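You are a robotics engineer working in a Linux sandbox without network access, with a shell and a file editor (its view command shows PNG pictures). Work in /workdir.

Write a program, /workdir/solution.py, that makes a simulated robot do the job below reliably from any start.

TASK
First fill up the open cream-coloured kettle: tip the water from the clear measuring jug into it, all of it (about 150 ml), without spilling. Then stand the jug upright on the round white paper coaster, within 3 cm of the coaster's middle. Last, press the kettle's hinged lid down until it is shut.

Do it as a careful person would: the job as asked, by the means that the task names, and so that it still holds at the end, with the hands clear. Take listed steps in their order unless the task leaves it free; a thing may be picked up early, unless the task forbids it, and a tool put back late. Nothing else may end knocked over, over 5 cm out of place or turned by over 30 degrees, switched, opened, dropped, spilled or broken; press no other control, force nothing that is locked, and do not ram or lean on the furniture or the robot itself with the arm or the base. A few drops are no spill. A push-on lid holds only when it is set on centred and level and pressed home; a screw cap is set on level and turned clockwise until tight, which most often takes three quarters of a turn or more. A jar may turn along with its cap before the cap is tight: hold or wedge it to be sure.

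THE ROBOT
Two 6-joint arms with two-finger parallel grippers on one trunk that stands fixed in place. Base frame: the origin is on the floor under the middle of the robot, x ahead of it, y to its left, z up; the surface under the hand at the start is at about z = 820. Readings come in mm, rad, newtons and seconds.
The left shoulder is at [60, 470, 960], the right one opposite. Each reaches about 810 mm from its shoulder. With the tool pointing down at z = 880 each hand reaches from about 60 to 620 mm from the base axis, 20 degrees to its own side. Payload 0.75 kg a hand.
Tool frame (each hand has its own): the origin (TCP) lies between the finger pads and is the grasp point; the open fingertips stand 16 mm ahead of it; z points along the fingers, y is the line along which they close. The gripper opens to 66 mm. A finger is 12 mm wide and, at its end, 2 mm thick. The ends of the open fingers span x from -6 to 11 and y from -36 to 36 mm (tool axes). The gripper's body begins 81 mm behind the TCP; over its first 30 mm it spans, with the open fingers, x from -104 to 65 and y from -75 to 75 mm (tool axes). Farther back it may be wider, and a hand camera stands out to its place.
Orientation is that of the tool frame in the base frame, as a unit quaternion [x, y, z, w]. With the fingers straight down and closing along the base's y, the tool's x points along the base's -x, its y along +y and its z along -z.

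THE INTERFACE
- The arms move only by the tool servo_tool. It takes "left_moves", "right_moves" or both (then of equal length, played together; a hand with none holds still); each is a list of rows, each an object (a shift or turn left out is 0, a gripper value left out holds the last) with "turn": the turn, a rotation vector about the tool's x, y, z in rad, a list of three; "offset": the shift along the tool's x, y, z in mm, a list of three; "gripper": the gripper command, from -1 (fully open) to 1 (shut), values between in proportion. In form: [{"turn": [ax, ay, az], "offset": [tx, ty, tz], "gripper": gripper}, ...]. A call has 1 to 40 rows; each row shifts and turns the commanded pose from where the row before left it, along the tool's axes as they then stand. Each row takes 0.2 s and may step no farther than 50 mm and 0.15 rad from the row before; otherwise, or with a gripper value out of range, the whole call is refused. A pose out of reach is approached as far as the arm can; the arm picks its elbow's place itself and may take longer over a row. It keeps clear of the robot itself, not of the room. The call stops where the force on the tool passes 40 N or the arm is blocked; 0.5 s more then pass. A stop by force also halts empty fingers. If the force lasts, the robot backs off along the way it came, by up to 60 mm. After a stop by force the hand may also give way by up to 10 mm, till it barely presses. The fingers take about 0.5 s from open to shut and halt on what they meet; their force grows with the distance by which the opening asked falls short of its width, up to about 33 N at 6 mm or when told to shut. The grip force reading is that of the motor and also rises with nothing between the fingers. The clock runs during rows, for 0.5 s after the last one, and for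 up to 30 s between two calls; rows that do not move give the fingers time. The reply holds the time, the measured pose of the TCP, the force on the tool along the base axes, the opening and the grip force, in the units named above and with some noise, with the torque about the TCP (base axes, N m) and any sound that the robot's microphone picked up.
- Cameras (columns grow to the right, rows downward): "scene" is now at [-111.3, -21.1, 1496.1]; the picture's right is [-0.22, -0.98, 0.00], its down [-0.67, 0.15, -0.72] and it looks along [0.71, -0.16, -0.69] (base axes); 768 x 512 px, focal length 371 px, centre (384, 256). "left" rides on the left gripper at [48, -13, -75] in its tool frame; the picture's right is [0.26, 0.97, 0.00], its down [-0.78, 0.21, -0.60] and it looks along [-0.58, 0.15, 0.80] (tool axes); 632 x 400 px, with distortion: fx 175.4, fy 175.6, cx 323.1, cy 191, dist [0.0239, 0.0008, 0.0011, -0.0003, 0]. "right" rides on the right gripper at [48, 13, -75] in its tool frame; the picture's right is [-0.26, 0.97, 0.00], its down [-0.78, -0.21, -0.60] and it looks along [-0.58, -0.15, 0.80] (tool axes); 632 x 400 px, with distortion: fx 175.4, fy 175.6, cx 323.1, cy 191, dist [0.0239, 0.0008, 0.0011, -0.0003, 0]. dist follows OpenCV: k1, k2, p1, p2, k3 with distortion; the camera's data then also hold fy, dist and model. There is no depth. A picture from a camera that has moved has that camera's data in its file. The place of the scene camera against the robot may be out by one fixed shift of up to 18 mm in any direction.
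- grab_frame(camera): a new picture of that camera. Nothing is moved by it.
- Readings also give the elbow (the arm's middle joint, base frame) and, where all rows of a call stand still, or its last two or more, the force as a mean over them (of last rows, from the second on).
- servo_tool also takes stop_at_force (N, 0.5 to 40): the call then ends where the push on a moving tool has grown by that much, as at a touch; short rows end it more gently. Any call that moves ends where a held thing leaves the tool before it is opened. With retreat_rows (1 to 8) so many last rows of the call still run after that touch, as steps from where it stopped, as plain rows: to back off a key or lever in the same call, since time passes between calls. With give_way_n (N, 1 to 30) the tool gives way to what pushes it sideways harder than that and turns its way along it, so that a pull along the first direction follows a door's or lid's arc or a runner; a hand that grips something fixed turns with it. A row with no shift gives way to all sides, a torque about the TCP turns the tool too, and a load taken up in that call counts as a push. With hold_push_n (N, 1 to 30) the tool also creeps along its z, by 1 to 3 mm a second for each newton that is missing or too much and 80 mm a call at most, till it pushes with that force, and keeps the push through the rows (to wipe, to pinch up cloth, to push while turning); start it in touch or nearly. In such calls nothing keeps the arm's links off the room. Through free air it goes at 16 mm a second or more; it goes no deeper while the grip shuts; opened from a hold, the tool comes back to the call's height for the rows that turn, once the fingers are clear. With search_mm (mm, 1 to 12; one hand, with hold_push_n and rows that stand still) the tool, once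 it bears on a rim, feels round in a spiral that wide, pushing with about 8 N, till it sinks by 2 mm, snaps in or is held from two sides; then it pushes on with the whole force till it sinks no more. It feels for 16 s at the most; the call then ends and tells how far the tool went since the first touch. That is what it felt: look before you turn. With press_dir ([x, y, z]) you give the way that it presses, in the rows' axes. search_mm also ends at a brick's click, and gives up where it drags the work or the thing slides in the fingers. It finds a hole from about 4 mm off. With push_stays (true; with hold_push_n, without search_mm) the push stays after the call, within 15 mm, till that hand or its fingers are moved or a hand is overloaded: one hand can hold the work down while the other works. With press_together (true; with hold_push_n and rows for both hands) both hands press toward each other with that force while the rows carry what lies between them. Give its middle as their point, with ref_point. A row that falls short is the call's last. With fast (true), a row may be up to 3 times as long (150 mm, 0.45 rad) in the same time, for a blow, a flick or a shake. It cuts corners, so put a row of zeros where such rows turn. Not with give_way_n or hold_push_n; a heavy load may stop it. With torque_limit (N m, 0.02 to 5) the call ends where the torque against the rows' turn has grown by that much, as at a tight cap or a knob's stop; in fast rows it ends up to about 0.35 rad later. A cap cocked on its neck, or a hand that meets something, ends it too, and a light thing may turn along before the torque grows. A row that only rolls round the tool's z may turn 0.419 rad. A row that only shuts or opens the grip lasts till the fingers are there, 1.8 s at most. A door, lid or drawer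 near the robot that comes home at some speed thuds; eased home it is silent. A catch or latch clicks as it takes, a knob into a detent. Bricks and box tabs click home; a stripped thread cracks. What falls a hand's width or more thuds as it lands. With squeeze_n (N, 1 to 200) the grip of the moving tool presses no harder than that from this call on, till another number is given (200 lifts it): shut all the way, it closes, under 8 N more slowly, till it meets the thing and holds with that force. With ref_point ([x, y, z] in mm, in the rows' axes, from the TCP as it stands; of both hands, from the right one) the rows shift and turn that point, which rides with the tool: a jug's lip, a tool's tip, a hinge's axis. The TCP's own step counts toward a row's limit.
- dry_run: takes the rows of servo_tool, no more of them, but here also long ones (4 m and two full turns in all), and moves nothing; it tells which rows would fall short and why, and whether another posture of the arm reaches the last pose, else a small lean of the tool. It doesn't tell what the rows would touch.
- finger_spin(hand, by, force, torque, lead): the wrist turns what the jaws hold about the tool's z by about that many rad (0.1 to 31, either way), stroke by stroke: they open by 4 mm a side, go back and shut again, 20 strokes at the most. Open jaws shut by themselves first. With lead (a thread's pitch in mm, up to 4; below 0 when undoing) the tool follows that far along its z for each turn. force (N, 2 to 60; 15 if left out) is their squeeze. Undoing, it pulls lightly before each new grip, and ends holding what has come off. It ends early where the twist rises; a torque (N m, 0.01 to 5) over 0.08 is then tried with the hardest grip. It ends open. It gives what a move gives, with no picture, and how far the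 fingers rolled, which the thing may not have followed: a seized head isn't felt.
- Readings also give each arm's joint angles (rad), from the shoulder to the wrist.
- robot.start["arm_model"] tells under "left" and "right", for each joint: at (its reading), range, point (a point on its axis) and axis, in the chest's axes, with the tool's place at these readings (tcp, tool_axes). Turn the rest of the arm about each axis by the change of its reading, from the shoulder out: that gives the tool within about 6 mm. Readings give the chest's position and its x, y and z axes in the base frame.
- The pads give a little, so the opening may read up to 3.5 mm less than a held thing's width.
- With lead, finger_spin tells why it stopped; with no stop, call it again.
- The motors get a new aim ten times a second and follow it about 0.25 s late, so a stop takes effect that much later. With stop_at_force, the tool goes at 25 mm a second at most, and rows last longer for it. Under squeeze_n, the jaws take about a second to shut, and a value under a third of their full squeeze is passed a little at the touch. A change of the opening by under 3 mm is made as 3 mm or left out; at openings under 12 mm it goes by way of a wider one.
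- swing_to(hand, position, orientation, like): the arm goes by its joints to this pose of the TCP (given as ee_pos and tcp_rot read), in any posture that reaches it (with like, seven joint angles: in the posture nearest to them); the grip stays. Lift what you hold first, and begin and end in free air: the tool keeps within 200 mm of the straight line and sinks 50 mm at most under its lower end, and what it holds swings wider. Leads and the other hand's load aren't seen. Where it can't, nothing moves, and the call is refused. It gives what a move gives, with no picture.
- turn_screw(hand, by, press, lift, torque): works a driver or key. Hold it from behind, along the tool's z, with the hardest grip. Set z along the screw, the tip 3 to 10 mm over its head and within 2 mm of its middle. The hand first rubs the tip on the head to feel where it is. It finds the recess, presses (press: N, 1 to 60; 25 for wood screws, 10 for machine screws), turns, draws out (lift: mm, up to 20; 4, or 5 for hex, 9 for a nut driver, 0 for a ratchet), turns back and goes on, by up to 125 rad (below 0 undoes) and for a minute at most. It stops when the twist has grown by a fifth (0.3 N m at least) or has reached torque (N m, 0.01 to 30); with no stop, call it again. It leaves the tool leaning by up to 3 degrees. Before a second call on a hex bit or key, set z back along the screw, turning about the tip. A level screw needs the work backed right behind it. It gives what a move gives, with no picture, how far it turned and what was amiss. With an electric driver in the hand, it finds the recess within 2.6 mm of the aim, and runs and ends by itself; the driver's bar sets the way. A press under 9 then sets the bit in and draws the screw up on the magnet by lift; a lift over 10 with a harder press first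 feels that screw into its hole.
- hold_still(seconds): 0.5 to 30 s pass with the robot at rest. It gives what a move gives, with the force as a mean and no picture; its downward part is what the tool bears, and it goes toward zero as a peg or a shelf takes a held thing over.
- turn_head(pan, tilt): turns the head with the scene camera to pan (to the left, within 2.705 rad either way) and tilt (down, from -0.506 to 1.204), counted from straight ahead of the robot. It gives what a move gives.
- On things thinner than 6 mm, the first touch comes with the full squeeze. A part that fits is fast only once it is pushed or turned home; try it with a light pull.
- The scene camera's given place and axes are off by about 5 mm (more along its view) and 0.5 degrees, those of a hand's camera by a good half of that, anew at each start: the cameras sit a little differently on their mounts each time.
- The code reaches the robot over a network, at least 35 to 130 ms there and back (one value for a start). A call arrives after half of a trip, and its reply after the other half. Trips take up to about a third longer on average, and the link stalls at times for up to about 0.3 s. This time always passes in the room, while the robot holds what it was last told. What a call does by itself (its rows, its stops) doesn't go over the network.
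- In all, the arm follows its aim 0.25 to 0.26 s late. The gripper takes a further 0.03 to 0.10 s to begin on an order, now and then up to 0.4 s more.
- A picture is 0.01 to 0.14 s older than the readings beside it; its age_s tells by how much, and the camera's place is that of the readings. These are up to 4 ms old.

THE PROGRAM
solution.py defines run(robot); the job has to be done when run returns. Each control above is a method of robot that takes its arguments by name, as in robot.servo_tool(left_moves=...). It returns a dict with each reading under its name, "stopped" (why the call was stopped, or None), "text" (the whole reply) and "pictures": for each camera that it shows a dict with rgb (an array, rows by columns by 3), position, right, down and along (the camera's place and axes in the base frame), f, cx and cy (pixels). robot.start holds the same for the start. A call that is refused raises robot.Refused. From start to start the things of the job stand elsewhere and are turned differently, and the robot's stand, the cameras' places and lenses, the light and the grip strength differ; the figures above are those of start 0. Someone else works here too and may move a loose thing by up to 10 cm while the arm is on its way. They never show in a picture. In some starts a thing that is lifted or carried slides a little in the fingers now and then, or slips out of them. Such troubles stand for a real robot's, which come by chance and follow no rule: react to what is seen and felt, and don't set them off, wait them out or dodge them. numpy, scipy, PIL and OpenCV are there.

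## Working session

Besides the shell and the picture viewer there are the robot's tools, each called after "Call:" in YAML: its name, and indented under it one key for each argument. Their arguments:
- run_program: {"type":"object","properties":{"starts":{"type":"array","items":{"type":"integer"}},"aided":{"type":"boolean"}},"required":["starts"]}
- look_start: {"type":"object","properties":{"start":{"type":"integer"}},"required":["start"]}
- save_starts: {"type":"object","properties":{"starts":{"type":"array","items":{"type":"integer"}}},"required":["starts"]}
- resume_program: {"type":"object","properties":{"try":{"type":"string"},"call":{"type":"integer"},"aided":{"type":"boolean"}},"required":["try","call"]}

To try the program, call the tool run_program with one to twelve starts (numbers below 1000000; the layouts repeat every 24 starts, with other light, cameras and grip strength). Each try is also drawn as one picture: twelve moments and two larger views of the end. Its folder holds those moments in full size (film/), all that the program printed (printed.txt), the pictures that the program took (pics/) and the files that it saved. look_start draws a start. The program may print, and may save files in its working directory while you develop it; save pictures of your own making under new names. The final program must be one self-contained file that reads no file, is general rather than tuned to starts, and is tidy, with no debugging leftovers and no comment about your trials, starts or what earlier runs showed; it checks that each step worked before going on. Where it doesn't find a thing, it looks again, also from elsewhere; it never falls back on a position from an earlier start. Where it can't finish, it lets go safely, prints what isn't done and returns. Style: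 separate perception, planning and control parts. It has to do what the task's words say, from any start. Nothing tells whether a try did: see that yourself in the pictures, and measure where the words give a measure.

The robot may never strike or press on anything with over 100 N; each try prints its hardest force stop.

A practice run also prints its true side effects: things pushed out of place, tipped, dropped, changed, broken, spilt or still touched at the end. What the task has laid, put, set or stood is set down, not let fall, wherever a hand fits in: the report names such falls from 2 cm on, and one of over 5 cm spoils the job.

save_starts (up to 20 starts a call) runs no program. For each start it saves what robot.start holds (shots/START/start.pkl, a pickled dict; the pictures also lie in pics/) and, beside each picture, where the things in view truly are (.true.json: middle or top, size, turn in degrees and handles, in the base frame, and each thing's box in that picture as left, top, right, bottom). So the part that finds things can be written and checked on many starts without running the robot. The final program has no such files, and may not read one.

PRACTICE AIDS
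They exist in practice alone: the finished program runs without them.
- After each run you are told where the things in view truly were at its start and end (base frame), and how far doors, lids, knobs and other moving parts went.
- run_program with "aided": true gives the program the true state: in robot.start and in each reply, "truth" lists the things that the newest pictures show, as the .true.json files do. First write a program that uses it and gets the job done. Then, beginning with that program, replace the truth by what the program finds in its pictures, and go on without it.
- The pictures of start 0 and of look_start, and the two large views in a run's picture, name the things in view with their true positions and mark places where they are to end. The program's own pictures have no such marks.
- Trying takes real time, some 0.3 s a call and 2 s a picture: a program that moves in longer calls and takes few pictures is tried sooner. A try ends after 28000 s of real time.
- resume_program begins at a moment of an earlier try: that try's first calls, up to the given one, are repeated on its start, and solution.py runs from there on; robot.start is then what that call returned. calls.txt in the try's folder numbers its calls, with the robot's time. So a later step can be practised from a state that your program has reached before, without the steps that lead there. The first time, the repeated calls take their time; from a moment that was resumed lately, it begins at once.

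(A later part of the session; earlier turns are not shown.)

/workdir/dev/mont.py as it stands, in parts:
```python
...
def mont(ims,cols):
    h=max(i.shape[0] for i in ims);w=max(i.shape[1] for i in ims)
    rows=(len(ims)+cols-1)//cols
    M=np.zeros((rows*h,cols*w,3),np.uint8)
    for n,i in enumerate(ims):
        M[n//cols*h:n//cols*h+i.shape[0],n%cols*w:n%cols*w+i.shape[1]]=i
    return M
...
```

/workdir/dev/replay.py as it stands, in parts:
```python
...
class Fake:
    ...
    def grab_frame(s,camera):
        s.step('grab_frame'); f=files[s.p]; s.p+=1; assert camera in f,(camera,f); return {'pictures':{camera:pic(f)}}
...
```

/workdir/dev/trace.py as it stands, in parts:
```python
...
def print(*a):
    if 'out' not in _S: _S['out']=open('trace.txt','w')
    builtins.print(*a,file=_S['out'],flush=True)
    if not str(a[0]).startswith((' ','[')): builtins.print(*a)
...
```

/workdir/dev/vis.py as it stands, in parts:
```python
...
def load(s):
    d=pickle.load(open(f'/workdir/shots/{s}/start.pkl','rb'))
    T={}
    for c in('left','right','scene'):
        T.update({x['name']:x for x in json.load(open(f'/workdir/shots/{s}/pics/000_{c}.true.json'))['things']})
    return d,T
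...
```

View /workdir/runs/041_start371/film.png

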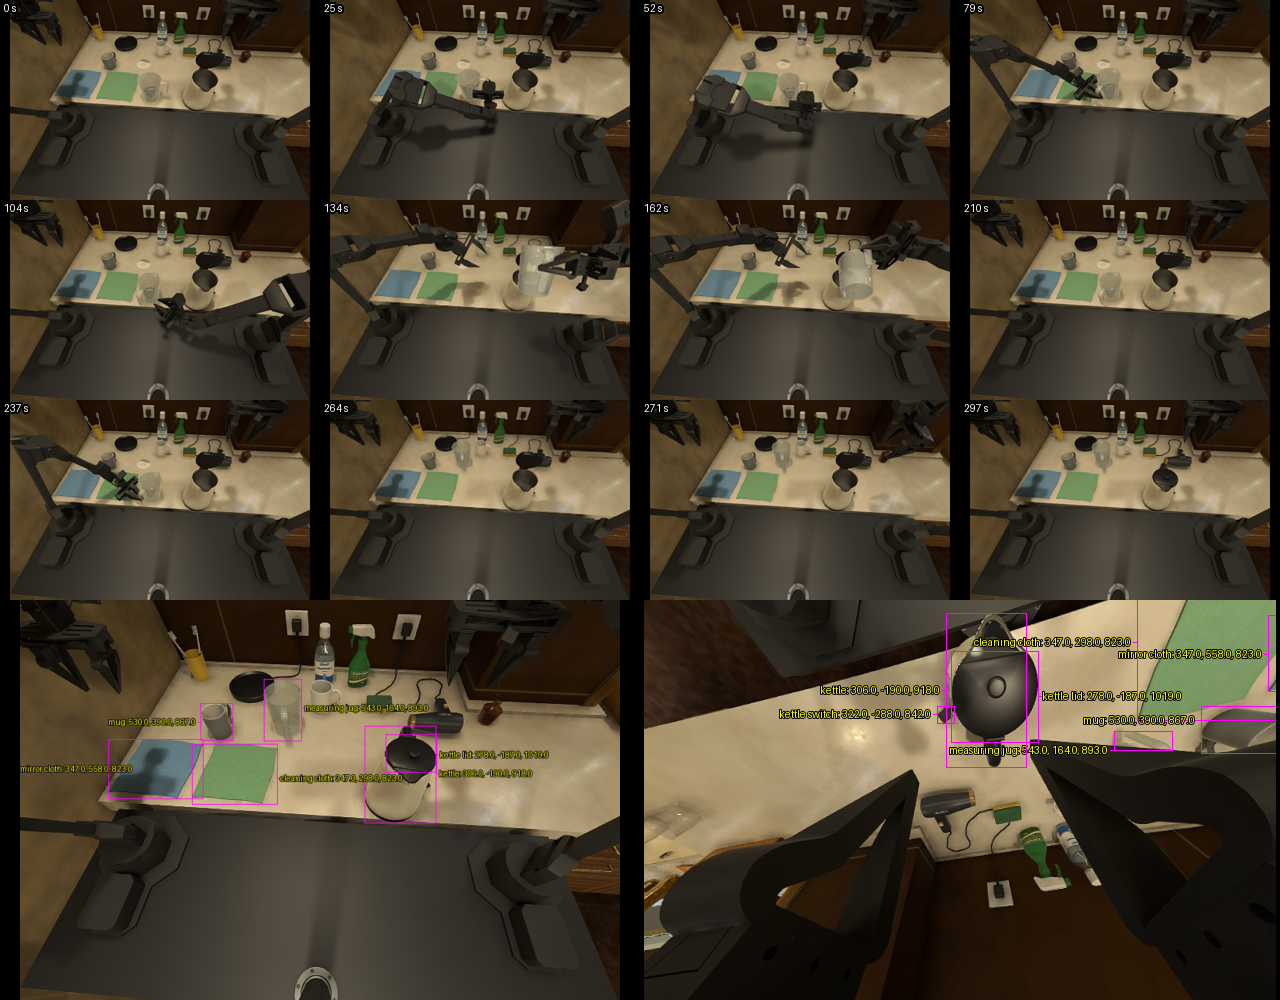

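Call:
run_program:
  starts: [372,373,374,375,376,377,378,379,380,381,382,383]

```text
start 372: the program ran to its end; ended at 241 s after 138 calls; force stops 0; side effects: none; picture: runs/042_start372/film.png
truly, at the start (base frame, mm): measuring jug middle [452.0, 130.0, 892.0], turned -90.0 degrees; kettle middle [543.0, -237.0, 918.0], turned -49.0 degrees; right coaster top [735.0, 217.0, 820.0], turned 141.0 degrees; kettle lid middle [557.0, -253.0, 1076.0], turned to 81.8 degrees (shut 0.0, open 82.0); kettle switch middle [486.0, -318.0, 842.0], turned to 0.0 degrees (shut 0.0, open 14.0); cleaning cloth middle [497.0, 348.0, 823.0], its own corners [[387.0, 463.0, 823.0], [381.0, 245.0, 823.0], [601.0, 238.0, 823.0], [607.0, 456.0, 823.0]], 100% lying open; mirror cloth middle [497.0, 608.0, 823.0], its own corners [[387.0, 723.0, 823.0], [380.0, 506.0, 823.0], [600.0, 498.0, 823.0], [607.0, 715.0, 823.0]], 100% lying open
truly, at the end (base frame, mm): measuring jug middle [726.0, 208.0, 893.0], turned -159.0 degrees; kettle middle [543.0, -237.0, 918.0], turned -49.0 degrees; kettle lid middle [525.0, -215.0, 1019.0], turned to -0.0 degrees (shut 0.0, open 82.0); kettle switch middle [486.0, -318.0, 842.0], turned to 0.0 degrees (shut 0.0, open 14.0); cleaning cloth middle [497.0, 348.0, 823.0], its own corners [[387.0, 463.0, 823.0], [381.0, 245.0, 823.0], [601.0, 238.0, 823.0], [607.0, 456.0, 823.0]], 100% lying open; mirror cloth middle [497.0, 608.0, 823.0], its own corners [[387.0, 723.0, 823.0], [380.0, 506.0, 823.0], [600.0, 498.0, 823.0], [607.0, 715.0, 823.0]], 100% lying open
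truly, parts that move: kettle lid turns from 0 (shut) to 82 (open) degrees: 81.8 at the start, -0 to 81.8 on the way, -0 at the end; kettle switch turns from 0 (shut) to 14 (open) degrees: 0 at the start, 0 to 0 on the way, 0 at the end; top linen drawer slides from 0 (shut) to 360 (open) mm: 0 at the start, 0 to 0 on the way, 0 at the end; make-up mirror arm turns from 0 (shut) to 60 (open) degrees: 60 at the start, 60 to 60 on the way, 60 at the end; small spray bottle trigger turns from 0 (shut) to 20 (open) degrees: -0 at the start, -0 to -0 on the way, -0 at the end; hair dryer switch slides from 0 (shut) to 16 (open) mm: -0 at the start, -0 to -0 on the way, -0 at the end
Done: fill the kettle
Done: stand the jug on the coaster
Done: shut the lid
Done: see that the jug is still on the coaster

start 373: the program ran to its end; ended at 136 s after 106 calls; force stops 0; side effects: spilled 154 ml or g; jug was dropped, not set down; something was spilt; picture: runs/042_start373/film.png
truly, at the start (base frame, mm): measuring jug middle [447.0, 196.0, 892.0], turned -90.0 degrees; kettle middle [473.0, -65.0, 918.0], turned 98.0 degrees; kettle lid middle [469.0, -43.0, 1076.0], turned to 81.8 degrees (shut 0.0, open 82.0); cleaning cloth middle [497.0, 448.0, 823.0], its own corners [[387.0, 563.0, 823.0], [381.0, 345.0, 823.0], [601.0, 338.0, 823.0], [607.0, 556.0, 823.0]], 100% lying open; make-up mirror arm middle [582.0, 732.0, 1380.0], turned to 60.0 degrees (shut 0.0, open 60.0)
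truly, at the end (base frame, mm): measuring jug middle [38.0, 311.0, 72.0], turned 95.0 degrees; kettle middle [473.0, -65.0, 918.0], turned 98.0 degrees; right coaster top [611.0, 250.0, 820.0], turned -111.0 degrees; kettle lid middle [469.0, -43.0, 1076.0], turned to 81.8 degrees (shut 0.0, open 82.0); cleaning cloth middle [498.0, 449.0, 823.0], its own corners [[389.0, 566.0, 823.0], [381.0, 348.0, 824.0], [600.0, 337.0, 823.0], [609.0, 555.0, 823.0]], 100% lying open; make-up mirror arm middle [582.0, 732.0, 1380.0], turned to 60.0 degrees (shut 0.0, open 60.0)
truly, parts that move: kettle lid turns from 0 (shut) to 82 (open) degrees: 81.8 at the start, 81.8 to 81.8 on the way, 81.8 at the end; make-up mirror arm turns from 0 (shut) to 60 (open) degrees: 60 at the start, 60 to 60 on the way, 60 at the end; kettle switch turns from 0 (shut) to 14 (open) degrees: 0 at the start, 0 to 0 on the way, 0 at the end; top linen drawer slides from 0 (shut) to 360 (open) mm: 0 at the start, 0 to 0 on the way, 0 at the end
Trouble: the upright jug or the kettle was not found
Trouble: the upright jug or the kettle was not found
Trouble: the upright jug or the kettle was not found
Trouble: the upright jug or the kettle was not found
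Trouble: the upright jug or the kettle was not found
Trouble: the upright jug or the kettle was not found
Trouble: the upright jug or the kettle was not found
Trouble: the upright jug or the kettle was not found
Trouble: the upright jug or the kettle was not found
Trouble: the upright jug or the kettle was not found
Trouble: the upright jug or the kettle was not found
Not done: fill the kettle; stand the jug on the coaster; shut the lid; see that the jug is still on the coaster

start 374: the program ran to its end; ended at 249 s after 135 calls; force stops 0; side effects: none; picture: runs/042_start374/film.png
truly, at the start (base frame, mm): measuring jug middle [519.0, 83.0, 892.0], turned -90.0 degrees; kettle middle [355.0, -161.0, 918.0], turned -115.0 degrees; right coaster top [664.0, 221.0, 820.0], turned -77.0 degrees; kettle lid middle [346.0, -181.0, 1076.0], turned to 81.8 degrees (shut 0.0, open 82.0); cleaning cloth middle [397.0, 348.0, 823.0], its own corners [[287.0, 463.0, 823.0], [281.0, 245.0, 823.0], [501.0, 238.0, 823.0], [507.0, 456.0, 823.0]], 100% lying open; mirror cloth middle [397.0, 608.0, 823.0], its own corners [[287.0, 723.0, 823.0], [280.0, 506.0, 823.0], [500.0, 498.0, 823.0], [507.0, 715.0, 823.0]], 100% lying open; mug middle [580.0, 440.0, 867.0], turned -20.0 degrees
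truly, at the end (base frame, mm): measuring jug middle [676.0, 237.0, 893.0], turned 96.0 degrees; kettle middle [355.0, -161.0, 918.0], turned -115.0 degrees; right coaster top [664.0, 221.0, 820.0], turned -77.0 degrees; kettle lid middle [367.0, -136.0, 1019.0], turned to -0.0 degrees (shut 0.0, open 82.0); cleaning cloth middle [397.0, 348.0, 823.0], its own corners [[287.0, 463.0, 823.0], [281.0, 245.0, 823.0], [501.0, 238.0, 823.0], [507.0, 456.0, 823.0]], 100% lying open; mirror cloth middle [397.0, 608.0, 823.0], its own corners [[287.0, 723.0, 823.0], [280.0, 506.0, 823.0], [500.0, 498.0, 823.0], [507.0, 715.0, 823.0]], 100% lying open; mug middle [580.0, 440.0, 867.0], turned -20.0 degrees
truly, parts that move: kettle lid turns from 0 (shut) to 82 (open) degrees: 81.8 at the start, -0 to 81.8 on the way, -0 at the end; kettle switch turns from 0 (shut) to 14 (open) degrees: 0 at the start, 0 to 0 on the way, 0 at the end; small spray bottle trigger turns from 0 (shut) to 20 (open) degrees: -0 at the start, -0 to -0 on the way, -0 at the end; top linen drawer slides from 0 (shut) to 360 (open) mm: 0 at the start, 0 to 0 on the way, 0 at the end; hair dryer switch slides from 0 (shut) to 16 (open) mm: -0 at the start, -0 to -0 on the way, -0 at the end; make-up mirror arm turns from 0 (shut) to 60 (open) degrees: 60 at the start, 60 to 60 on the way, 60 at the end; make-up mirror turns from 0 (shut) to 35 (open) degrees: -0 at the start, -0 to -0 on the way, -0 at the end
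Trouble: the jug slides in the fingers
Done: fill the kettle
Done: stand the jug on the coaster
Done: shut the lid
Done: see that the jug is still on the coaster

start 375: the program ran to its end; ended at 197 s after 102 calls; force stops 0; side effects: none; picture: runs/042_start375/film.png
truly, at the start (base frame, mm): measuring jug middle [310.0, 208.0, 892.0], turned -90.0 degrees; kettle middle [374.0, -128.0, 918.0], turned -60.0 degrees; right coaster top [595.0, 344.0, 820.0], turned -65.0 degrees; kettle lid middle [385.0, -147.0, 1076.0], turned to 81.8 degrees (shut 0.0, open 82.0); cleaning cloth middle [397.0, 448.0, 823.0], its own corners [[287.0, 563.0, 823.0], [281.0, 345.0, 823.0], [501.0, 338.0, 823.0], [507.0, 556.0, 823.0]], 100% lying open; make-up mirror arm middle [482.0, 732.0, 1380.0], turned to 60.0 degrees (shut 0.0, open 60.0); mug middle [580.0, 540.0, 867.0], turned -20.0 degrees; kettle switch middle [303.0, -198.0, 842.0], turned to 0.0 degrees (shut 0.0, open 14.0); mirror cloth middle [397.0, 708.0, 823.0], its own corners [[287.0, 823.0, 823.0], [280.0, 606.0, 823.0], [500.0, 598.0, 823.0], [507.0, 815.0, 823.0]], 100% lying open
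truly, at the end (base frame, mm): measuring jug middle [589.0, 336.0, 893.0], turned -161.0 degrees; kettle middle [374.0, -128.0, 918.0], turned -60.0 degrees; right coaster top [593.0, 343.0, 820.0], turned -65.0 degrees; kettle lid middle [360.0, -104.0, 1019.0], turned to -0.0 degrees (shut 0.0, open 82.0); cleaning cloth middle [397.0, 448.0, 823.0], its own corners [[287.0, 563.0, 823.0], [281.0, 345.0, 823.0], [501.0, 338.0, 823.0], [507.0, 556.0, 823.0]], 100% lying open; make-up mirror arm middle [482.0, 732.0, 1380.0], turned to 60.0 degrees (shut 0.0, open 60.0); kettle switch middle [303.0, -198.0, 842.0], turned to 0.0 degrees (shut 0.0, open 14.0); mug middle [580.0, 540.0, 867.0], turned -20.0 degrees; mirror cloth middle [397.0, 708.0, 823.0], its own corners [[287.0, 823.0, 823.0], [280.0, 606.0, 823.0], [500.0, 598.0, 823.0], [507.0, 815.0, 823.0]], 100% lying open
truly, parts that move: kettle lid turns from 0 (shut) to 82 (open) degrees: 81.8 at the start, -0 to 81.8 on the way, -0 at the end; make-up mirror arm turns from 0 (shut) to 60 (open) degrees: 60 at the start, 60 to 60 on the way, 60 at the end; kettle switch turns from 0 (shut) to 14 (open) degrees: 0 at the start, 0 to 0 on the way, 0 at the end; top linen drawer slides from 0 (shut) to 360 (open) mm: 0 at the start, 0 to 0 on the way, 0 at the end; small spray bottle trigger turns from 0 (shut) to 20 (open) degrees: -0 at the start, -0 to -0 on the way, -0 at the end; make-up mirror turns from 0 (shut) to 35 (open) degrees: -0 at the start, -0 to -0 on the way, -0 at the end; hair dryer switch slides from 0 (shut) to 16 (open) mm: -0 at the start, -0 to -0 on the way, -0 at the end
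Done: fill the kettle
Done: stand the jug on the coaster
Done: shut the lid
Done: see that the jug is still on the coaster

start 376: the program ran to its end; ended at 193 s after 108 calls; force stops 0; side effects: none; picture: runs/042_start376/film.png
truly, at the start (base frame, mm): measuring jug middle [300.0, 146.0, 892.0], turned -90.0 degrees; kettle middle [416.0, -77.0, 918.0], turned 97.0 degrees; right coaster top [624.0, 272.0, 820.0], turned 76.0 degrees; kettle lid middle [413.0, -55.0, 1076.0], turned to 81.8 degrees (shut 0.0, open 82.0); make-up mirror arm middle [432.0, 682.0, 1380.0], turned to 60.0 degrees (shut 0.0, open 60.0); cleaning cloth middle [347.0, 398.0, 823.0], its own corners [[237.0, 513.0, 823.0], [231.0, 295.0, 823.0], [451.0, 288.0, 823.0], [457.0, 506.0, 823.0]], 100% lying open; mug middle [530.0, 490.0, 867.0], turned -20.0 degrees; mirror cloth middle [347.0, 658.0, 823.0], its own corners [[237.0, 773.0, 823.0], [230.0, 556.0, 823.0], [450.0, 548.0, 823.0], [457.0, 765.0, 823.0]], 100% lying open; make-up mirror middle [483.0, 652.0, 1480.0], turned to -0.0 degrees (shut 0.0, open 35.0); spent reed middle [650.0, -452.0, 917.0], turned -90.0 degrees
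truly, at the end (base frame, mm): measuring jug middle [614.0, 268.0, 893.0], turned -141.0 degrees; kettle middle [416.0, -77.0, 918.0], turned 97.0 degrees; right coaster top [624.0, 272.0, 820.0], turned 76.0 degrees; kettle lid middle [419.0, -105.0, 1019.0], turned to -0.0 degrees (shut 0.0, open 82.0); make-up mirror arm middle [432.0, 682.0, 1380.0], turned to 60.0 degrees (shut 0.0, open 60.0); cleaning cloth middle [347.0, 398.0, 823.0], its own corners [[237.0, 513.0, 823.0], [231.0, 295.0, 823.0], [451.0, 288.0, 823.0], [457.0, 506.0, 823.0]], 100% lying open; mug middle [530.0, 490.0, 867.0], turned -20.0 degrees; mirror cloth middle [347.0, 658.0, 823.0], its own corners [[237.0, 773.0, 823.0], [230.0, 556.0, 823.0], [450.0, 548.0, 823.0], [457.0, 765.0, 823.0]], 100% lying open; make-up mirror middle [483.0, 652.0, 1480.0], turned to -0.0 degrees (shut 0.0, open 35.0); spent reed middle [650.0, -452.0, 917.0], turned -90.0 degrees
truly, parts that move: kettle lid turns from 0 (shut) to 82 (open) degrees: 81.8 at the start, -0 to 81.8 on the way, -0 at the end; make-up mirror arm turns from 0 (shut) to 60 (open) degrees: 60 at the start, 60 to 60 on the way, 60 at the end; make-up mirror turns from 0 (shut) to 35 (open) degrees: -0 at the start, -0 to -0 on the way, -0 at the end; kettle switch turns from 0 (shut) to 14 (open) degrees: 0 at the start, 0 to 0 on the way, 0 at the end; top linen drawer slides from 0 (shut) to 360 (open) mm: 0 at the start, 0 to 0 on the way, 0 at the end; hair dryer switch slides from 0 (shut) to 16 (open) mm: -0 at the start, -0 to -0 on the way, -0 at the end; small spray bottle trigger turns from 0 (shut) to 20 (open) degrees: -0 at the start, -0 to -0 on the way, -0 at the end
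Done: fill the kettle
Done: stand the jug on the coaster
Done: shut the lid
Done: see that the jug is still on the coaster

start 377: the program ran to its end; ended at 143 s after 77 calls; force stops 0; side effects: none; picture: runs/042_start377/film.png
truly, at the start (base frame, mm): measuring jug middle [324.0, 157.0, 892.0], turned -90.0 degrees; kettle middle [394.0, -77.0, 918.0], turned -56.0 degrees; kettle lid middle [406.0, -95.0, 1076.0], turned to 81.8 degrees (shut 0.0, open 82.0); cleaning cloth middle [347.0, 398.0, 823.0], its own corners [[237.0, 513.0, 823.0], [231.0, 295.0, 823.0], [451.0, 288.0, 823.0], [457.0, 506.0, 823.0]], 100% lying open; mug middle [530.0, 490.0, 867.0], turned -20.0 degrees; mirror cloth middle [347.0, 658.0, 823.0], its own corners [[237.0, 773.0, 823.0], [230.0, 556.0, 823.0], [450.0, 548.0, 823.0], [457.0, 765.0, 823.0]], 100% lying open; spent reed middle [650.0, -452.0, 917.0], turned -90.0 degrees; kettle switch middle [327.0, -151.0, 842.0], turned to 0.0 degrees (shut 0.0, open 14.0)
truly, at the end (base frame, mm): measuring jug middle [490.0, 179.0, 893.0], turned -180.0 degrees; kettle middle [394.0, -77.0, 918.0], turned -56.0 degrees; right coaster top [495.0, 175.0, 820.0], turned -113.0 degrees; kettle lid middle [378.0, -54.0, 1019.0], turned to -0.0 degrees (shut 0.0, open 82.0); cleaning cloth middle [347.0, 398.0, 823.0], its own corners [[237.0, 513.0, 823.0], [231.0, 295.0, 823.0], [451.0, 288.0, 823.0], [457.0, 506.0, 823.0]], 100% lying open; mug middle [530.0, 490.0, 867.0], turned -20.0 degrees; mirror cloth middle [347.0, 658.0, 823.0], its own corners [[237.0, 773.0, 823.0], [230.0, 556.0, 823.0], [450.0, 548.0, 823.0], [457.0, 765.0, 823.0]], 100% lying open; spent reed middle [650.0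, -452.0, 917.0], turned -90.0 degrees; kettle switch middle [327.0, -151.0, 842.0], turned to 0.0 degrees (shut 0.0, open 14.0)
truly, parts that move: kettle lid turns from 0 (shut) to 82 (open) degrees: 81.8 at the start, -0 to 81.8 on the way, -0 at the end; kettle switch turns from 0 (shut) to 14 (open) degrees: 0 at the start, 0 to 0 on the way, 0 at the end; top linen drawer slides from 0 (shut) to 360 (open) mm: 0 at the start, 0 to 0 on the way, 0 at the end; small spray bottle trigger turns from 0 (shut) to 20 (open) degrees: -0 at the start, -0 to -0 on the way, -0 at the end; make-up mirror turns from 0 (shut) to 35 (open) degrees: -0 at the start, -0 to -0 on the way, -0 at the end; hair dryer switch slides from 0 (shut) to 16 (open) mm: -0 at the start, -0 to -0 on the way, -0 at the end
Done: fill the kettle
Done: stand the jug on the coaster
Done: shut the lid
Done: see that the jug is still on the coaster

start 378: the program ran to its end; ended at 189 s after 108 calls; force stops 0; side effects: none; picture: runs/042_start378/film.png
truly, at the start (base frame, mm): measuring jug middle [422.0, 127.0, 892.0], turned -90.0 degrees; kettle middle [358.0, -115.0, 918.0], turned -61.0 degrees; right coaster top [570.0, 162.0, 820.0], turned -18.0 degrees; kettle lid middle [369.0, -133.0, 1076.0], turned to 81.8 degrees (shut 0.0, open 82.0); cleaning cloth middle [397.0, 348.0, 823.0], its own corners [[287.0, 463.0, 823.0], [281.0, 245.0, 823.0], [501.0, 238.0, 823.0], [507.0, 456.0, 823.0]], 100% lying open; mirror cloth middle [397.0, 608.0, 823.0], its own corners [[287.0, 723.0, 823.0], [280.0, 506.0, 823.0], [500.0, 498.0, 823.0], [507.0, 715.0, 823.0]], 100% lying open; mug middle [580.0, 440.0, 867.0], turned -20.0 degrees; kettle switch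 middle [285.0, -182.0, 842.0], turned to 0.0 degrees (shut 0.0, open 14.0)
truly, at the end (base frame, mm): measuring jug middle [568.0, 164.0, 893.0], turned -178.0 degrees; kettle middle [358.0, -115.0, 918.0], turned -61.0 degrees; right coaster top [570.0, 162.0, 820.0], turned -18.0 degrees; kettle lid middle [345.0, -90.0, 1019.0], turned to -0.0 degrees (shut 0.0, open 82.0); mirror cloth middle [397.0, 608.0, 823.0], its own corners [[287.0, 723.0, 823.0], [280.0, 506.0, 823.0], [500.0, 498.0, 823.0], [507.0, 715.0, 823.0]], 100% lying open; cleaning cloth middle [397.0, 348.0, 823.0], its own corners [[287.0, 463.0, 823.0], [281.0, 245.0, 823.0], [501.0, 238.0, 823.0], [507.0, 456.0, 823.0]], 100% lying open; mug middle [580.0, 440.0, 867.0], turned -20.0 degrees; kettle switch middle [285.0, -182.0, 842.0], turned to 0.0 degrees (shut 0.0, open 14.0)
truly, parts that move: kettle lid turns from 0 (shut) to 82 (open) degrees: 81.8 at the start, -0 to 81.8 on the way, -0 at the end; kettle switch turns from 0 (shut) to 14 (open) degrees: 0 at the start, 0 to 0 on the way, 0 at the end; top linen drawer slides from 0 (shut) to 360 (open) mm: 0 at the start, 0 to 0 on the way, 0 at the end; small spray bottle trigger turns from 0 (shut) to 20 (open) degrees: -0 at the start, -0 to -0 on the way, -0 at the end
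Done: fill the kettle
Done: stand the jug on the coaster
Done: shut the lid
Done: see that the jug is still on the coaster

start 379: the program ran to its end; ended at 246 s after 142 calls; force stops 0; side effects: none; picture: runs/042_start379/film.png
truly, at the start (base frame, mm): measuring jug middle [492.0, 191.0, 892.0], turned -90.0 degrees; kettle middle [456.0, -77.0, 918.0], turned 131.0 degrees; kettle lid middle [442.0, -61.0, 1076.0], turned to 81.8 degrees (shut 0.0, open 82.0); cleaning cloth middle [447.0, 398.0, 823.0], its own corners [[337.0, 513.0, 823.0], [331.0, 295.0, 823.0], [551.0, 288.0, 823.0], [557.0, 506.0, 823.0]], 100% lying open; mirror cloth middle [447.0, 658.0, 823.0], its own corners [[337.0, 773.0, 823.0], [330.0, 556.0, 823.0], [550.0, 548.0, 823.0], [557.0, 765.0, 823.0]], 100% lying open; mug middle [630.0, 490.0, 867.0], turned -20.0 degrees
truly, at the end (base frame, mm): measuring jug middle [652.0, 187.0, 893.0], turned -103.0 degrees; kettle middle [456.0, -77.0, 918.0], turned 131.0 degrees; right coaster top [654.0, 187.0, 820.0], turned 15.0 degrees; kettle lid middle [474.0, -99.0, 1019.0], turned to -0.0 degrees (shut 0.0, open 82.0); cleaning cloth middle [447.0, 398.0, 823.0], its own corners [[337.0, 513.0, 823.0], [331.0, 295.0, 823.0], [551.0, 288.0, 823.0], [557.0, 506.0, 823.0]], 100% lying open; mirror cloth middle [447.0, 658.0, 823.0], its own corners [[337.0, 773.0, 823.0], [330.0, 556.0, 823.0], [550.0, 548.0, 823.0], [557.0, 765.0, 823.0]], 100% lying open
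truly, parts that move: kettle lid turns from 0 (shut) to 82 (open) degrees: 81.8 at the start, -0 to 81.8 on the way, -0 at the end; kettle switch turns from 0 (shut) to 14 (open) degrees: 0 at the start, 0 to 0 on the way, 0 at the end; top linen drawer slides from 0 (shut) to 360 (open) mm: 0 at the start, 0 to 0 on the way, 0 at the end; small spray bottle trigger turns from 0 (shut) to 20 (open) degrees: -0 at the start, -0 to -0 on the way, -0 at the end; make-up mirror arm turns from 0 (shut) to 60 (open) degrees: 60 at the start, 60 to 60 on the way, 60 at the end; hair dryer switch slides from 0 (shut) to 16 (open) mm: -0 at the start, -0 to -0 on the way, -0 at the end
Done: fill the kettle
Done: stand the jug on the coaster
Done: shut the lid
Done: see that the jug is still on the coaster

start 380: the program ran to its end; ended at 190 s after 105 calls; force stops 0; side effects: none; picture: runs/042_start380/film.png
truly, at the start (base frame, mm): measuring jug middle [369.0, 184.0, 892.0], turned -90.0 degrees; kettle middle [386.0, -123.0, 918.0], turned -15.0 degrees; right coaster top [602.0, 335.0, 820.0], turned -54.0 degrees; kettle lid middle [408.0, -128.0, 1076.0], turned to 81.8 degrees (shut 0.0, open 82.0); cleaning cloth middle [347.0, 398.0, 823.0], its own corners [[237.0, 513.0, 823.0], [231.0, 295.0, 823.0], [451.0, 288.0, 823.0], [457.0, 506.0, 823.0]], 100% lying open; mug middle [530.0, 490.0, 867.0], turned -20.0 degrees; mirror cloth middle [347.0, 658.0, 823.0], its own corners [[237.0, 773.0, 823.0], [230.0, 556.0, 823.0], [450.0, 548.0, 823.0], [457.0, 765.0, 823.0]], 100% lying open; kettle switch middle [385.0, -223.0, 842.0], turned to 0.0 degrees (shut 0.0, open 14.0); spent reed middle [650.0, -452.0, 917.0], turned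 -90.0 degrees
truly, at the end (base frame, mm): measuring jug middle [592.0, 331.0, 893.0], turned -141.0 degrees; kettle middle [386.0, -123.0, 918.0], turned -15.0 degrees; right coaster top [602.0, 335.0, 820.0], turned -54.0 degrees; kettle lid middle [359.0, -115.0, 1019.0], turned to -0.0 degrees (shut 0.0, open 82.0); cleaning cloth middle [347.0, 398.0, 823.0], its own corners [[237.0, 513.0, 823.0], [231.0, 295.0, 823.0], [451.0, 288.0, 823.0], [457.0, 506.0, 823.0]], 100% lying open; mug middle [530.0, 490.0, 867.0], turned -20.0 degrees; mirror cloth middle [347.0, 658.0, 823.0], its own corners [[237.0, 773.0, 823.0], [230.0, 556.0, 823.0], [450.0, 548.0, 823.0], [457.0, 765.0, 823.0]], 100% lying open; kettle switch middle [385.0, -223.0, 842.0], turned to 0.0 degrees (shut 0.0, open 14.0); spent reed middle [650.0, -452.0, 917.0], turned -90.0 degrees
truly, parts that move: kettle lid turns from 0 (shut) to 82 (open) degrees: 81.8 at the start, -0 to 81.8 on the way, -0 at the end; kettle switch turns from 0 (shut) to 14 (open) degrees: 0 at the start, 0 to 0 on the way, 0 at the end; small spray bottle trigger turns from 0 (shut) to 20 (open) degrees: -0 at the start, -0 to -0 on the way, -0 at the end; top linen drawer slides from 0 (shut) to 360 (open) mm: 0 at the start, 0 to 0 on the way, 0 at the end; make-up mirror arm turns from 0 (shut) to 60 (open) degrees: 60 at the start, 60 to 60 on the way, 60 at the end; make-up mirror turns from 0 (shut) to 35 (open) degrees: -0 at the start, -0 to -0 on the way, -0 at the end; hair dryer switch slides from 0 (shut) to 16 (open) mm: -0 at the start, -0 to -0 on the way, -0 at the end
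Done: fill the kettle
Done: stand the jug on the coaster
Done: shut the lid
Done: see that the jug is still on the coaster

start 381: the program ran to its end; ended at 196 s after 110 calls; force stops 0; side effects: none; picture: runs/042_start381/film.png
truly, at the start (base frame, mm): measuring jug middle [490.0, 100.0, 892.0], turned -90.0 degrees; kettle middle [419.0, -171.0, 918.0], turned 45.0 degrees; right coaster top [625.0, 280.0, 820.0], turned -20.0 degrees; kettle lid middle [434.0, -155.0, 1076.0], turned to 81.8 degrees (shut 0.0, open 82.0); cleaning cloth middle [397.0, 348.0, 823.0], its own corners [[287.0, 463.0, 823.0], [281.0, 245.0, 823.0], [501.0, 238.0, 823.0], [507.0, 456.0, 823.0]], 100% lying open; mirror cloth middle [397.0, 608.0, 823.0], its own corners [[287.0, 723.0, 823.0], [280.0, 506.0, 823.0], [500.0, 498.0, 823.0], [507.0, 715.0, 823.0]], 100% lying open; mug middle [580.0, 440.0, 867.0], turned -20.0 degrees
truly, at the end (base frame, mm): measuring jug middle [620.0, 282.0, 893.0], turned -83.0 degrees; kettle middle [419.0, -171.0, 918.0], turned 45.0 degrees; kettle lid middle [399.0, -190.0, 1019.0], turned to -0.0 degrees (shut 0.0, open 82.0); mirror cloth middle [397.0, 608.0, 823.0], its own corners [[287.0, 723.0, 823.0], [280.0, 506.0, 823.0], [500.0, 498.0, 823.0], [507.0, 715.0, 823.0]], 100% lying open; cleaning cloth middle [397.0, 348.0, 823.0], its own corners [[287.0, 463.0, 823.0], [281.0, 245.0, 823.0], [501.0, 238.0, 823.0], [507.0, 456.0, 823.0]], 100% lying open; mug middle [580.0, 440.0, 867.0], turned -20.0 degrees
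truly, parts that move: kettle lid turns from 0 (shut) to 82 (open) degrees: 81.8 at the start, -0 to 81.8 on the way, -0 at the end; kettle switch turns from 0 (shut) to 14 (open) degrees: 0 at the start, 0 to 0 on the way, 0 at the end; make-up mirror arm turns from 0 (shut) to 60 (open) degrees: 60 at the start, 60 to 60 on the way, 60 at the end; make-up mirror turns from 0 (shut) to 35 (open) degrees: -0 at the start, -0 to -0 on the way, -0 at the end; top linen drawer slides from 0 (shut) to 360 (open) mm: 0 at the start, 0 to 0 on the way, 0 at the end; small spray bottle trigger turns from 0 (shut) to 20 (open) degrees: -0 at the start, -0 to -0 on the way, -0 at the end; hair dryer switch slides from 0 (shut) to 16 (open) mm: -0 at the start, -0 to -0 on the way, -0 at the end
Done: fill the kettle
Done: stand the jug on the coaster
Done: shut the lid
Done: see that the jug is still on the coaster

start 382: the program ran to its end; ended at 183 s after 110 calls; force stops 0; side effects: none; picture: runs/042_start382/film.png
truly, at the start (base frame, mm): measuring jug middle [277.0, 132.0, 892.0], turned -90.0 degrees; kettle middle [403.0, -117.0, 918.0], turned 75.0 degrees; right coaster top [482.0, 206.0, 820.0], turned -56.0 degrees; kettle lid middle [409.0, -96.0, 1076.0], turned to 81.8 degrees (shut 0.0, open 82.0); make-up mirror arm middle [432.0, 682.0, 1380.0], turned to 60.0 degrees (shut 0.0, open 60.0); cleaning cloth middle [347.0, 398.0, 823.0], its own corners [[237.0, 513.0, 823.0], [231.0, 295.0, 823.0], [451.0, 288.0, 823.0], [457.0, 506.0, 823.0]], 100% lying open; mug middle [530.0, 490.0, 867.0], turned -20.0 degrees; mirror cloth middle [347.0, 658.0, 823.0], its own corners [[237.0, 773.0, 823.0], [230.0, 556.0, 823.0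], [450.0, 548.0, 823.0], [457.0, 765.0, 823.0]], 100% lying open; make-up mirror middle [483.0, 652.0, 1480.0], turned to -0.0 degrees (shut 0.0, open 35.0); spent reed middle [650.0, -452.0, 917.0], turned -90.0 degrees
truly, at the end (base frame, mm): measuring jug middle [494.0, 193.0, 893.0], turned -92.0 degrees; kettle middle [403.0, -117.0, 918.0], turned 74.0 degrees; right coaster top [482.0, 206.0, 820.0], turned -56.0 degrees; kettle lid middle [395.0, -144.0, 1019.0], turned to -0.0 degrees (shut 0.0, open 82.0); make-up mirror arm middle [432.0, 682.0, 1380.0], turned to 60.0 degrees (shut 0.0, open 60.0); cleaning cloth middle [347.0, 398.0, 823.0], its own corners [[237.0, 513.0, 823.0], [231.0, 295.0, 823.0], [451.0, 288.0, 823.0], [457.0, 506.0, 823.0]], 100% lying open; mug middle [530.0, 490.0, 867.0], turned -20.0 degrees; mirror cloth middle [347.0, 658.0, 823.0], its own corners [[237.0, 773.0, 823.0], [230.0, 556.0, 823.0], [450.0, 548.0, 823.0], [457.0, 765.0, 823.0]], 100% lying open; make-up mirror middle [483.0, 652.0, 1480.0], turned to -0.0 degrees (shut 0.0, open 35.0)
truly, parts that move: kettle lid turns from 0 (shut) to 82 (open) degrees: 81.8 at the start, -0 to 81.8 on the way, -0 at the end; make-up mirror arm turns from 0 (shut) to 60 (open) degrees: 60 at the start, 60 to 60 on the way, 60 at the end; make-up mirror turns from 0 (shut) to 35 (open) degrees: -0 at the start, -0 to -0 on the way, -0 at the end; kettle switch turns from 0 (shut) to 14 (open) degrees: 0 at the start, 0 to 0 on the way, 0 at the end; hair dryer switch slides from 0 (shut) to 16 (open) mm: -0 at the start, -0 to -0 on the way, -0 at the end; top linen drawer slides from 0 (shut) to 360 (open) mm: 0 at the start, 0 to 0 on the way, 0 at the end; small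 spray bottle trigger turns from 0 (shut) to 20 (open) degrees: -0 at the start, -0 to -0 on the way, -0 at the end
Done: fill the kettle
Done: stand the jug on the coaster
Done: shut the lid
Done: see that the jug is still on the coaster

start 383: the program ran to its end; ended at 189 s after 109 calls; force stops 0; side effects: none; picture: runs/042_start383/film.png
truly, at the start (base frame, mm): measuring jug middle [407.0, 139.0, 892.0], turned -90.0 degrees; kettle middle [390.0, -128.0, 918.0], turned 109.0 degrees; kettle lid middle [382.0, -108.0, 1076.0], turned to 81.8 degrees (shut 0.0, open 82.0); cleaning cloth middle [397.0, 348.0, 823.0], its own corners [[287.0, 463.0, 823.0], [281.0, 245.0, 823.0], [501.0, 238.0, 823.0], [507.0, 456.0, 823.0]], 100% lying open; mirror cloth middle [397.0, 608.0, 823.0], its own corners [[287.0, 723.0, 823.0], [280.0, 506.0, 823.0], [500.0, 498.0, 823.0], [507.0, 715.0, 823.0]], 100% lying open; mug middle [580.0, 440.0, 867.0], turned -20.0 degrees
truly, at the end (base frame, mm): measuring jug middle [543.0, 146.0, 893.0], turned -88.0 degrees; kettle middle [390.0, -128.0, 918.0], turned 109.0 degrees; kettle lid middle [398.0, -155.0, 1019.0], turned to -0.0 degrees (shut 0.0, open 82.0); cleaning cloth middle [397.0, 348.0, 823.0], its own corners [[287.0, 463.0, 823.0], [281.0, 245.0, 823.0], [501.0, 238.0, 823.0], [507.0, 456.0, 823.0]], 100% lying open; mirror cloth middle [397.0, 608.0, 823.0], its own corners [[287.0, 723.0, 823.0], [280.0, 506.0, 823.0], [500.0, 498.0, 823.0], [507.0, 715.0, 823.0]], 100% lying open; mug middle [580.0, 440.0, 867.0], turned -20.0 degrees
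truly, parts that move: kettle lid turns from 0 (shut) to 82 (open) degrees: 81.8 at the start, -0 to 81.8 on the way, -0 at the end; kettle switch turns from 0 (shut) to 14 (open) degrees: 0 at the start, 0 to 0 on the way, 0 at the end; top linen drawer slides from 0 (shut) to 360 (open) mm: 0 at the start, 0 to 0 on the way, 0 at the end; make-up mirror arm turns from 0 (shut) to 60 (open) degrees: 60 at the start, 60 to 60 on the way, 60 at the end; make-up mirror turns from 0 (shut) to 35 (open) degrees: -0 at the start, -0 to -0 on the way, -0 at the end; small spray bottle trigger turns from 0 (shut) to 20 (open) degrees: -0 at the start, -0 to -0 on the way, -0 at the end; hair dryer switch slides from 0 (shut) to 16 (open) mm: -0 at the start, -0 to -0 on the way, -0 at the end
Done: fill the kettle
Done: stand the jug on the coaster
Done: shut the lid
Done: see that the jug is still on the coaster
```

View /workdir/runs/042_start373/film.png

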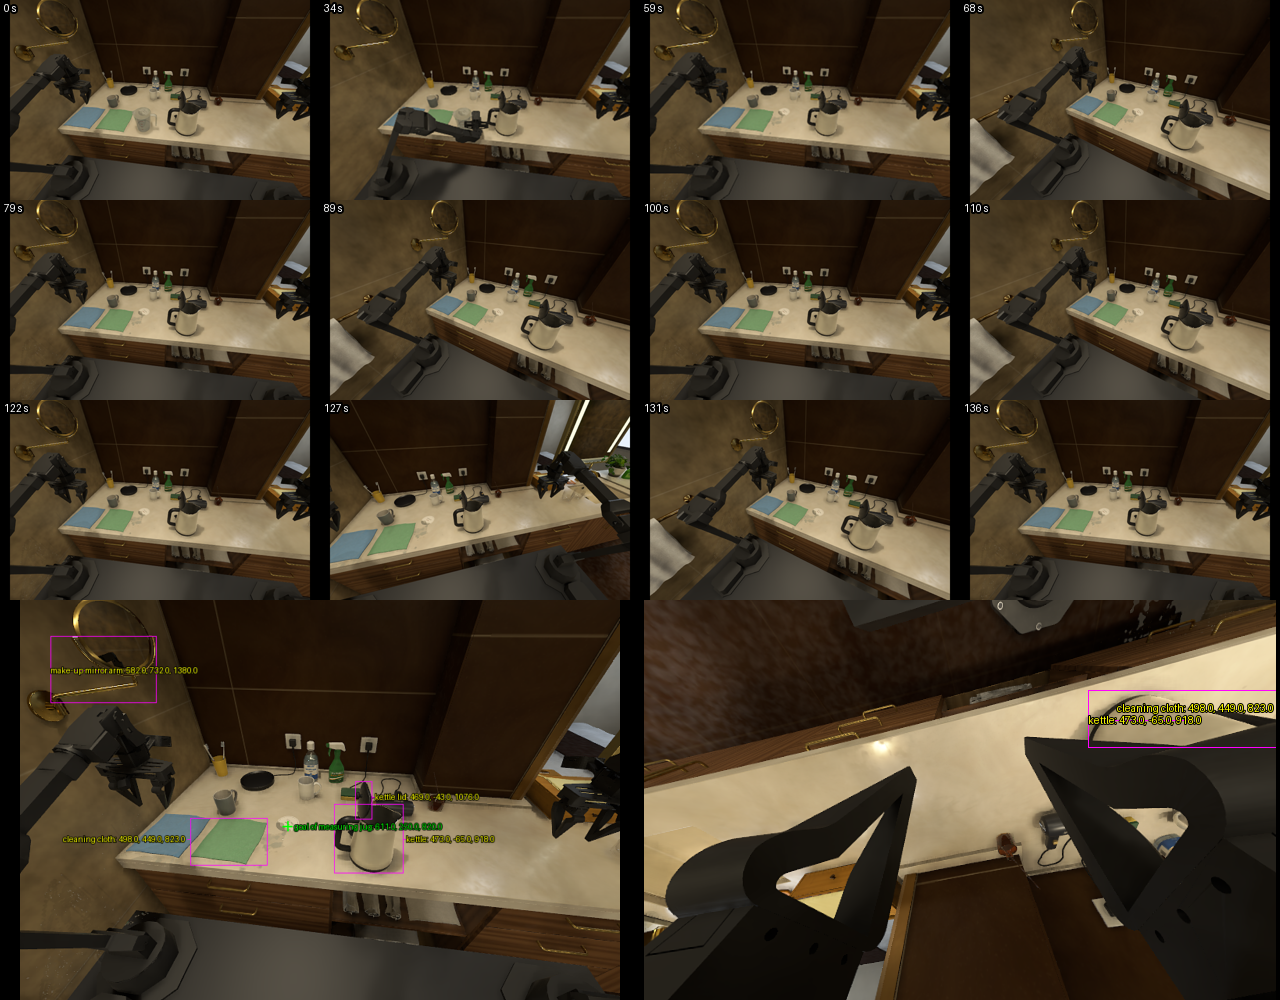

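```bash
cd /workdir; sed -n 1,34p runs/042_start373/calls.txt | tr '\n' ';'; echo; ls runs/042_start373/pics | grep png | head -30 | tr '\n' ' '; echo; cat dev/mont.py | head -30; cat src/b_shapes.py | sed -n 1,50p
```

```text
1 0.1 s grab_frame;2 8.2 s servo_tool;3 8.4 s grab_frame;4 9.3 s grab_frame;5 22.4 s servo_tool;6 22.4 s grab_frame;7 24.3 s servo_tool;8 24.4 s grab_frame;9 27.1 s servo_tool;10 27.2 s grab_frame;11 29.0 s servo_tool;12 31.1 s servo_tool;13 32.5 s servo_tool;14 34.1 s servo_tool;15 34.2 s grab_frame;16 34.5 s grab_frame;17 37.0 s servo_tool;18 37.1 s grab_frame;19 37.8 s grab_frame;20 41.0 s servo_tool;21 41.1 s grab_frame;22 41.4 s grab_frame;23 43.7 s servo_tool;24 43.8 s grab_frame;25 46.1 s servo_tool;26 47.1 s servo_tool;27 49.6 s servo_tool;28 52.0 s servo_tool;29 58.5 s servo_tool;30 58.6 s grab_frame;31 60.5 s turn_head;32 60.6 s grab_frame;33 62.8 s turn_head;34 62.9 s grab_frame;
000_left.png 000_right.png 000_scene.png 001_scene.png 004_scene.png 005_left.png 008_left.png 010_left.png 012_left.png 019_left.png 020_scene.png 022_scene.png 023_left.png 025_left.png 026_scene.png 028_scene.png 036_scene.png 038_scene.png 040_scene.png 042_scene.png 043_scene.png 045_scene.png 047_scene.png 049_scene.png 050_scene.png 052_scene.png 054_scene.png 056_scene.png 057_scene.png 059_scene.png 
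import pickle,sys,cv2,numpy as np
def mont(ims,cols):
    h=max(i.shape[0] for i in ims);w=max(i.shape[1] for i in ims)
    rows=(len(ims)+cols-1)//cols
    M=np.zeros((rows*h,cols*w,3),np.uint8)
    for n,i in enumerate(ims):
        M[n//cols*h:n//cols*h+i.shape[0],n%cols*w:n%cols*w+i.shape[1]]=i
    return M
if __name__=='__main__':
    out=sys.argv[1];ims=[]
    for s in sys.argv[2:]:
        im=pickle.load(open(f'shots/{s}/start.pkl','rb'))['pictures']['scene']['rgb'][:,:,::-1].copy()
        cv2.putText(im,s,(5,25),0,0.9,(0,255,255),2);ims.append(im)
    cv2.imwrite(out,mont(ims,2))


# ======================================================================================
# Shapes of the things
# ======================================================================================

COUNTER = 820.0

# A tapered wall, drawn out to a spout that points along x; spout_width is an angle.
Wall = namedtuple("Wall", "foot top height spout spout_width spout_start")
# A bar bent through corners (x, z); its section is an ellipse with these half axes.
Bar = namedtuple("Bar", "corners bend thick wide")

# Jug: origin in the middle of its foot, x toward the spout.
JUG = Wall(49.0, 59.5, 145.0, 14.5, 0.35, 99.0)
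JUG_HANDLE = Bar(((-58.0, 132.5), (-93.0, 129.0), (-93.0, 26.0)), 16.0, 5.2, 9.0)
JUG_LIP = np.array([JUG.top + JUG.spout, 0.0, JUG.height])
JUG_MIDDLE = shift([-5.0, 0.0, 0.0])       # with its handle
HANDLE_X = JUG_HANDLE.corners[1][0]

# Kettle: origin in the middle of its foot, x toward the spout.
KETTLE = Wall(80.5, 59.5, 197.0, 19.5, 0.27, 140.0)
KETTLE_HANDLE = Bar(((-60.0, 182.5), (-122.0, 182.5), (-130.0, 51.0), (-68.0, 36.0)), 28.0, 10.6, 10.8)
KETTLE_MOUTH, BAND_HEIGHT, BAND_RADIUS = 56.0, 16.5, 76.0
HINGE = np.array([-61.5, 0.0, 199.0])
LID_OPEN, LID_LENGTH, LID_RADIUS, LID_THICK, KNOB = 82 * DEG, 101.0, 56.5, 5.0, 74.0

COASTER_RADIUS = 48.0
MUG = Wall(38.0, 39.0, 95.0, 0.0, 1.0, 0.0)

# Cuts through a finger: the tool's z, and the spans in x and outward from its gripping face.
FINGER_SECTIONS = ((17, (-6, 8), (0, 2)), (-35, (-22, 20), (2, 22)), (-52, (-28, 27), (3, 25)), (-70, (-20, 18), (4, 26)))


def wall_points(wall, angle, z):
    rise = np.clip((z - wall.spout_start) / (wall.height - wall.spout_start), 0, 1)
    radius = (wall.foot + (wall.top - wall.foot) * z / wall.height
              + wall.spout * rise ** 2 * np.exp(-(wrap(angle) / wall.spout_width) ** 2))
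    return vec(radius * np.cos(angle), radius * np.sin(angle), z)


def bar_points(bar):
    """Rings of points round a bar, whose far end is rounded."""
    corners = np.insert(np.array(bar.corners), 1, 0, axis=1)
    t = np.linspace(0, 1, 7)[:, None]
    line = [corners[:1]]
    for before, corner, after in zip(corners, corners[1:], corners[2:]):
        line.append(corner + bar.bend * ((1 - t) ** 2 * unit(before - corner) + t ** 2 * unit(after - corner)))
    line = np.concatenate(line + [corners[-1:]])
    length = np.r_[0, np.cumsum(norm(np.diff(line, axis=0)))]
```

```bash
cd /workdir; python3 - <<'EOF'
import cv2,sys,numpy as np
sys.path.insert(0,'dev'); from mont import mont
d='runs/042_start373/pics/'
ims=[]
for n in ('012_left','019_left','023_left','025_left','020_scene','022_scene','026_scene','028_scene'):
    im=cv2.imread(d+n+'.png')
    im=cv2.resize(im[200:380,230:440],(420,360),interpolation=cv2.INTER_CUBIC) if 'scene' in n else cv2.resize(im[0:360,90:510],(420,360))
    cv2.putText(im,n,(5,20),0,0.6,(0,255,255),2); ims.append(im)
cv2.imwrite('/tmp/m373.png',mont(ims,4))
EOF
```

```text
(no output)
```

View /tmp/m373.png

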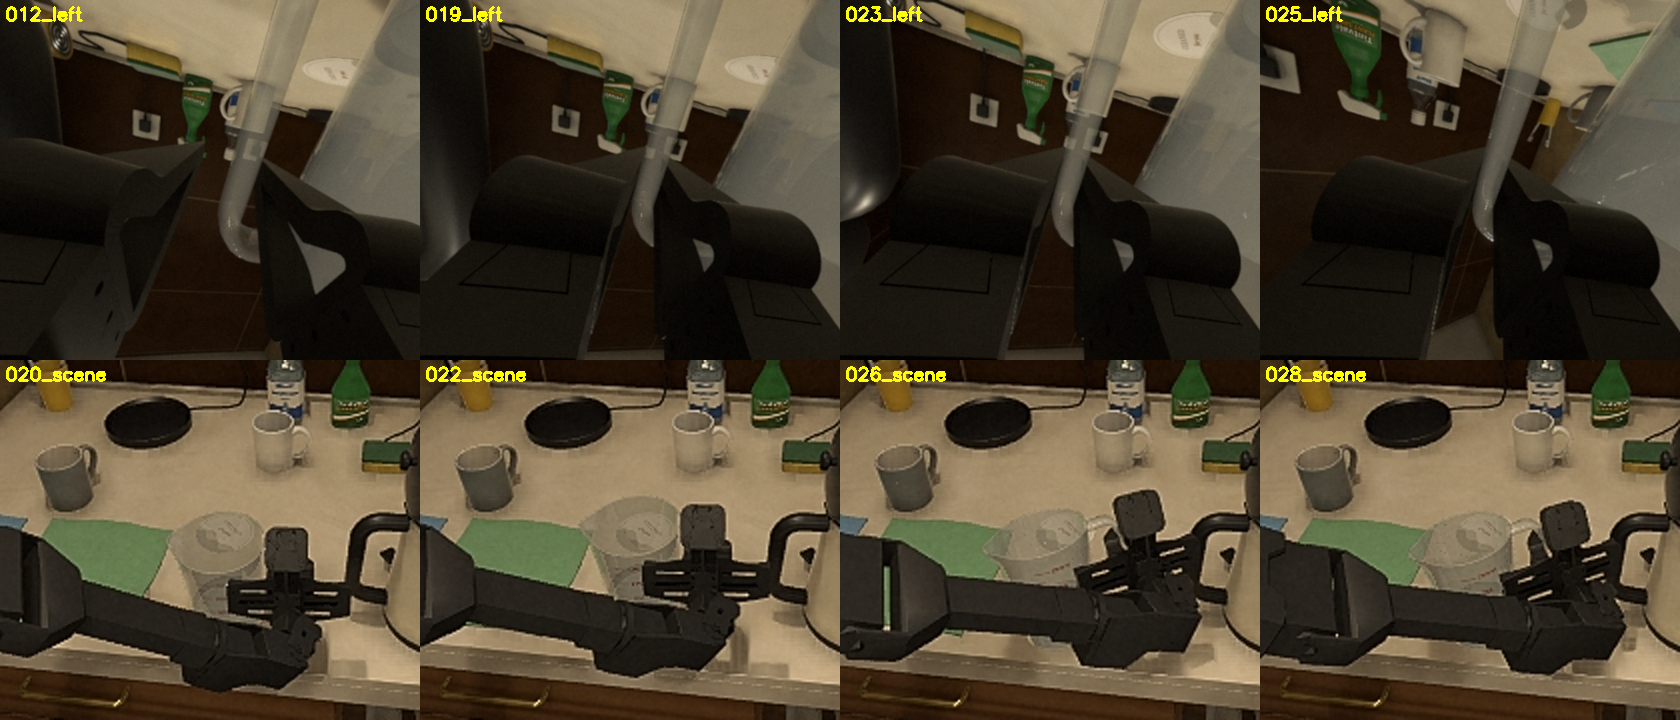

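```bash
cd /workdir; cat > solution.py <<'EOF'
def run(robot):
    s=robot.start
    r=robot.grab_frame(camera="scene")
    print([ (t['centre'],t.get('tilt'),t['yaw'],t.get('handles')) for t in r['truth'] if 'jug' in t['name']])
    print(s.get('left_ee_pos'),s.get('left_tcp_rot'),s.get('left_grip_width'),s.get('left_contact_force'),s.get('left_joint angles'))
EOF
python3 - <<'EOF'
import json
for n in ('012_left','019_left','023_left','025_left'):
    j=json.load(open(f'/workdir/runs/042_start373/pics/{n}.json')); print(n,{k:j[k] for k in ('position','along','right') if k in j})
EOF
```

```text
012_left {'position': [379.0, 98.5, 890.3], 'along': [0.8969, 0.2393, 0.3719], 'right': [-0.1577, 0.9588, -0.2365]}
019_left {'position': [377.5, 95.5, 894.6], 'along': [0.8929, 0.2515, 0.3735], 'right': [-0.1611, 0.953, -0.2565]}
023_left {'position': [375.6, 96.9, 929.0], 'along': [0.8939, 0.2579, 0.3666], 'right': [-0.1665, 0.9504, -0.2628]}
025_left {'position': [388.4, 83.8, 942.1], 'along': [0.7214, 0.5865, 0.3683], 'right': [-0.5178, 0.8099, -0.2756]}
```

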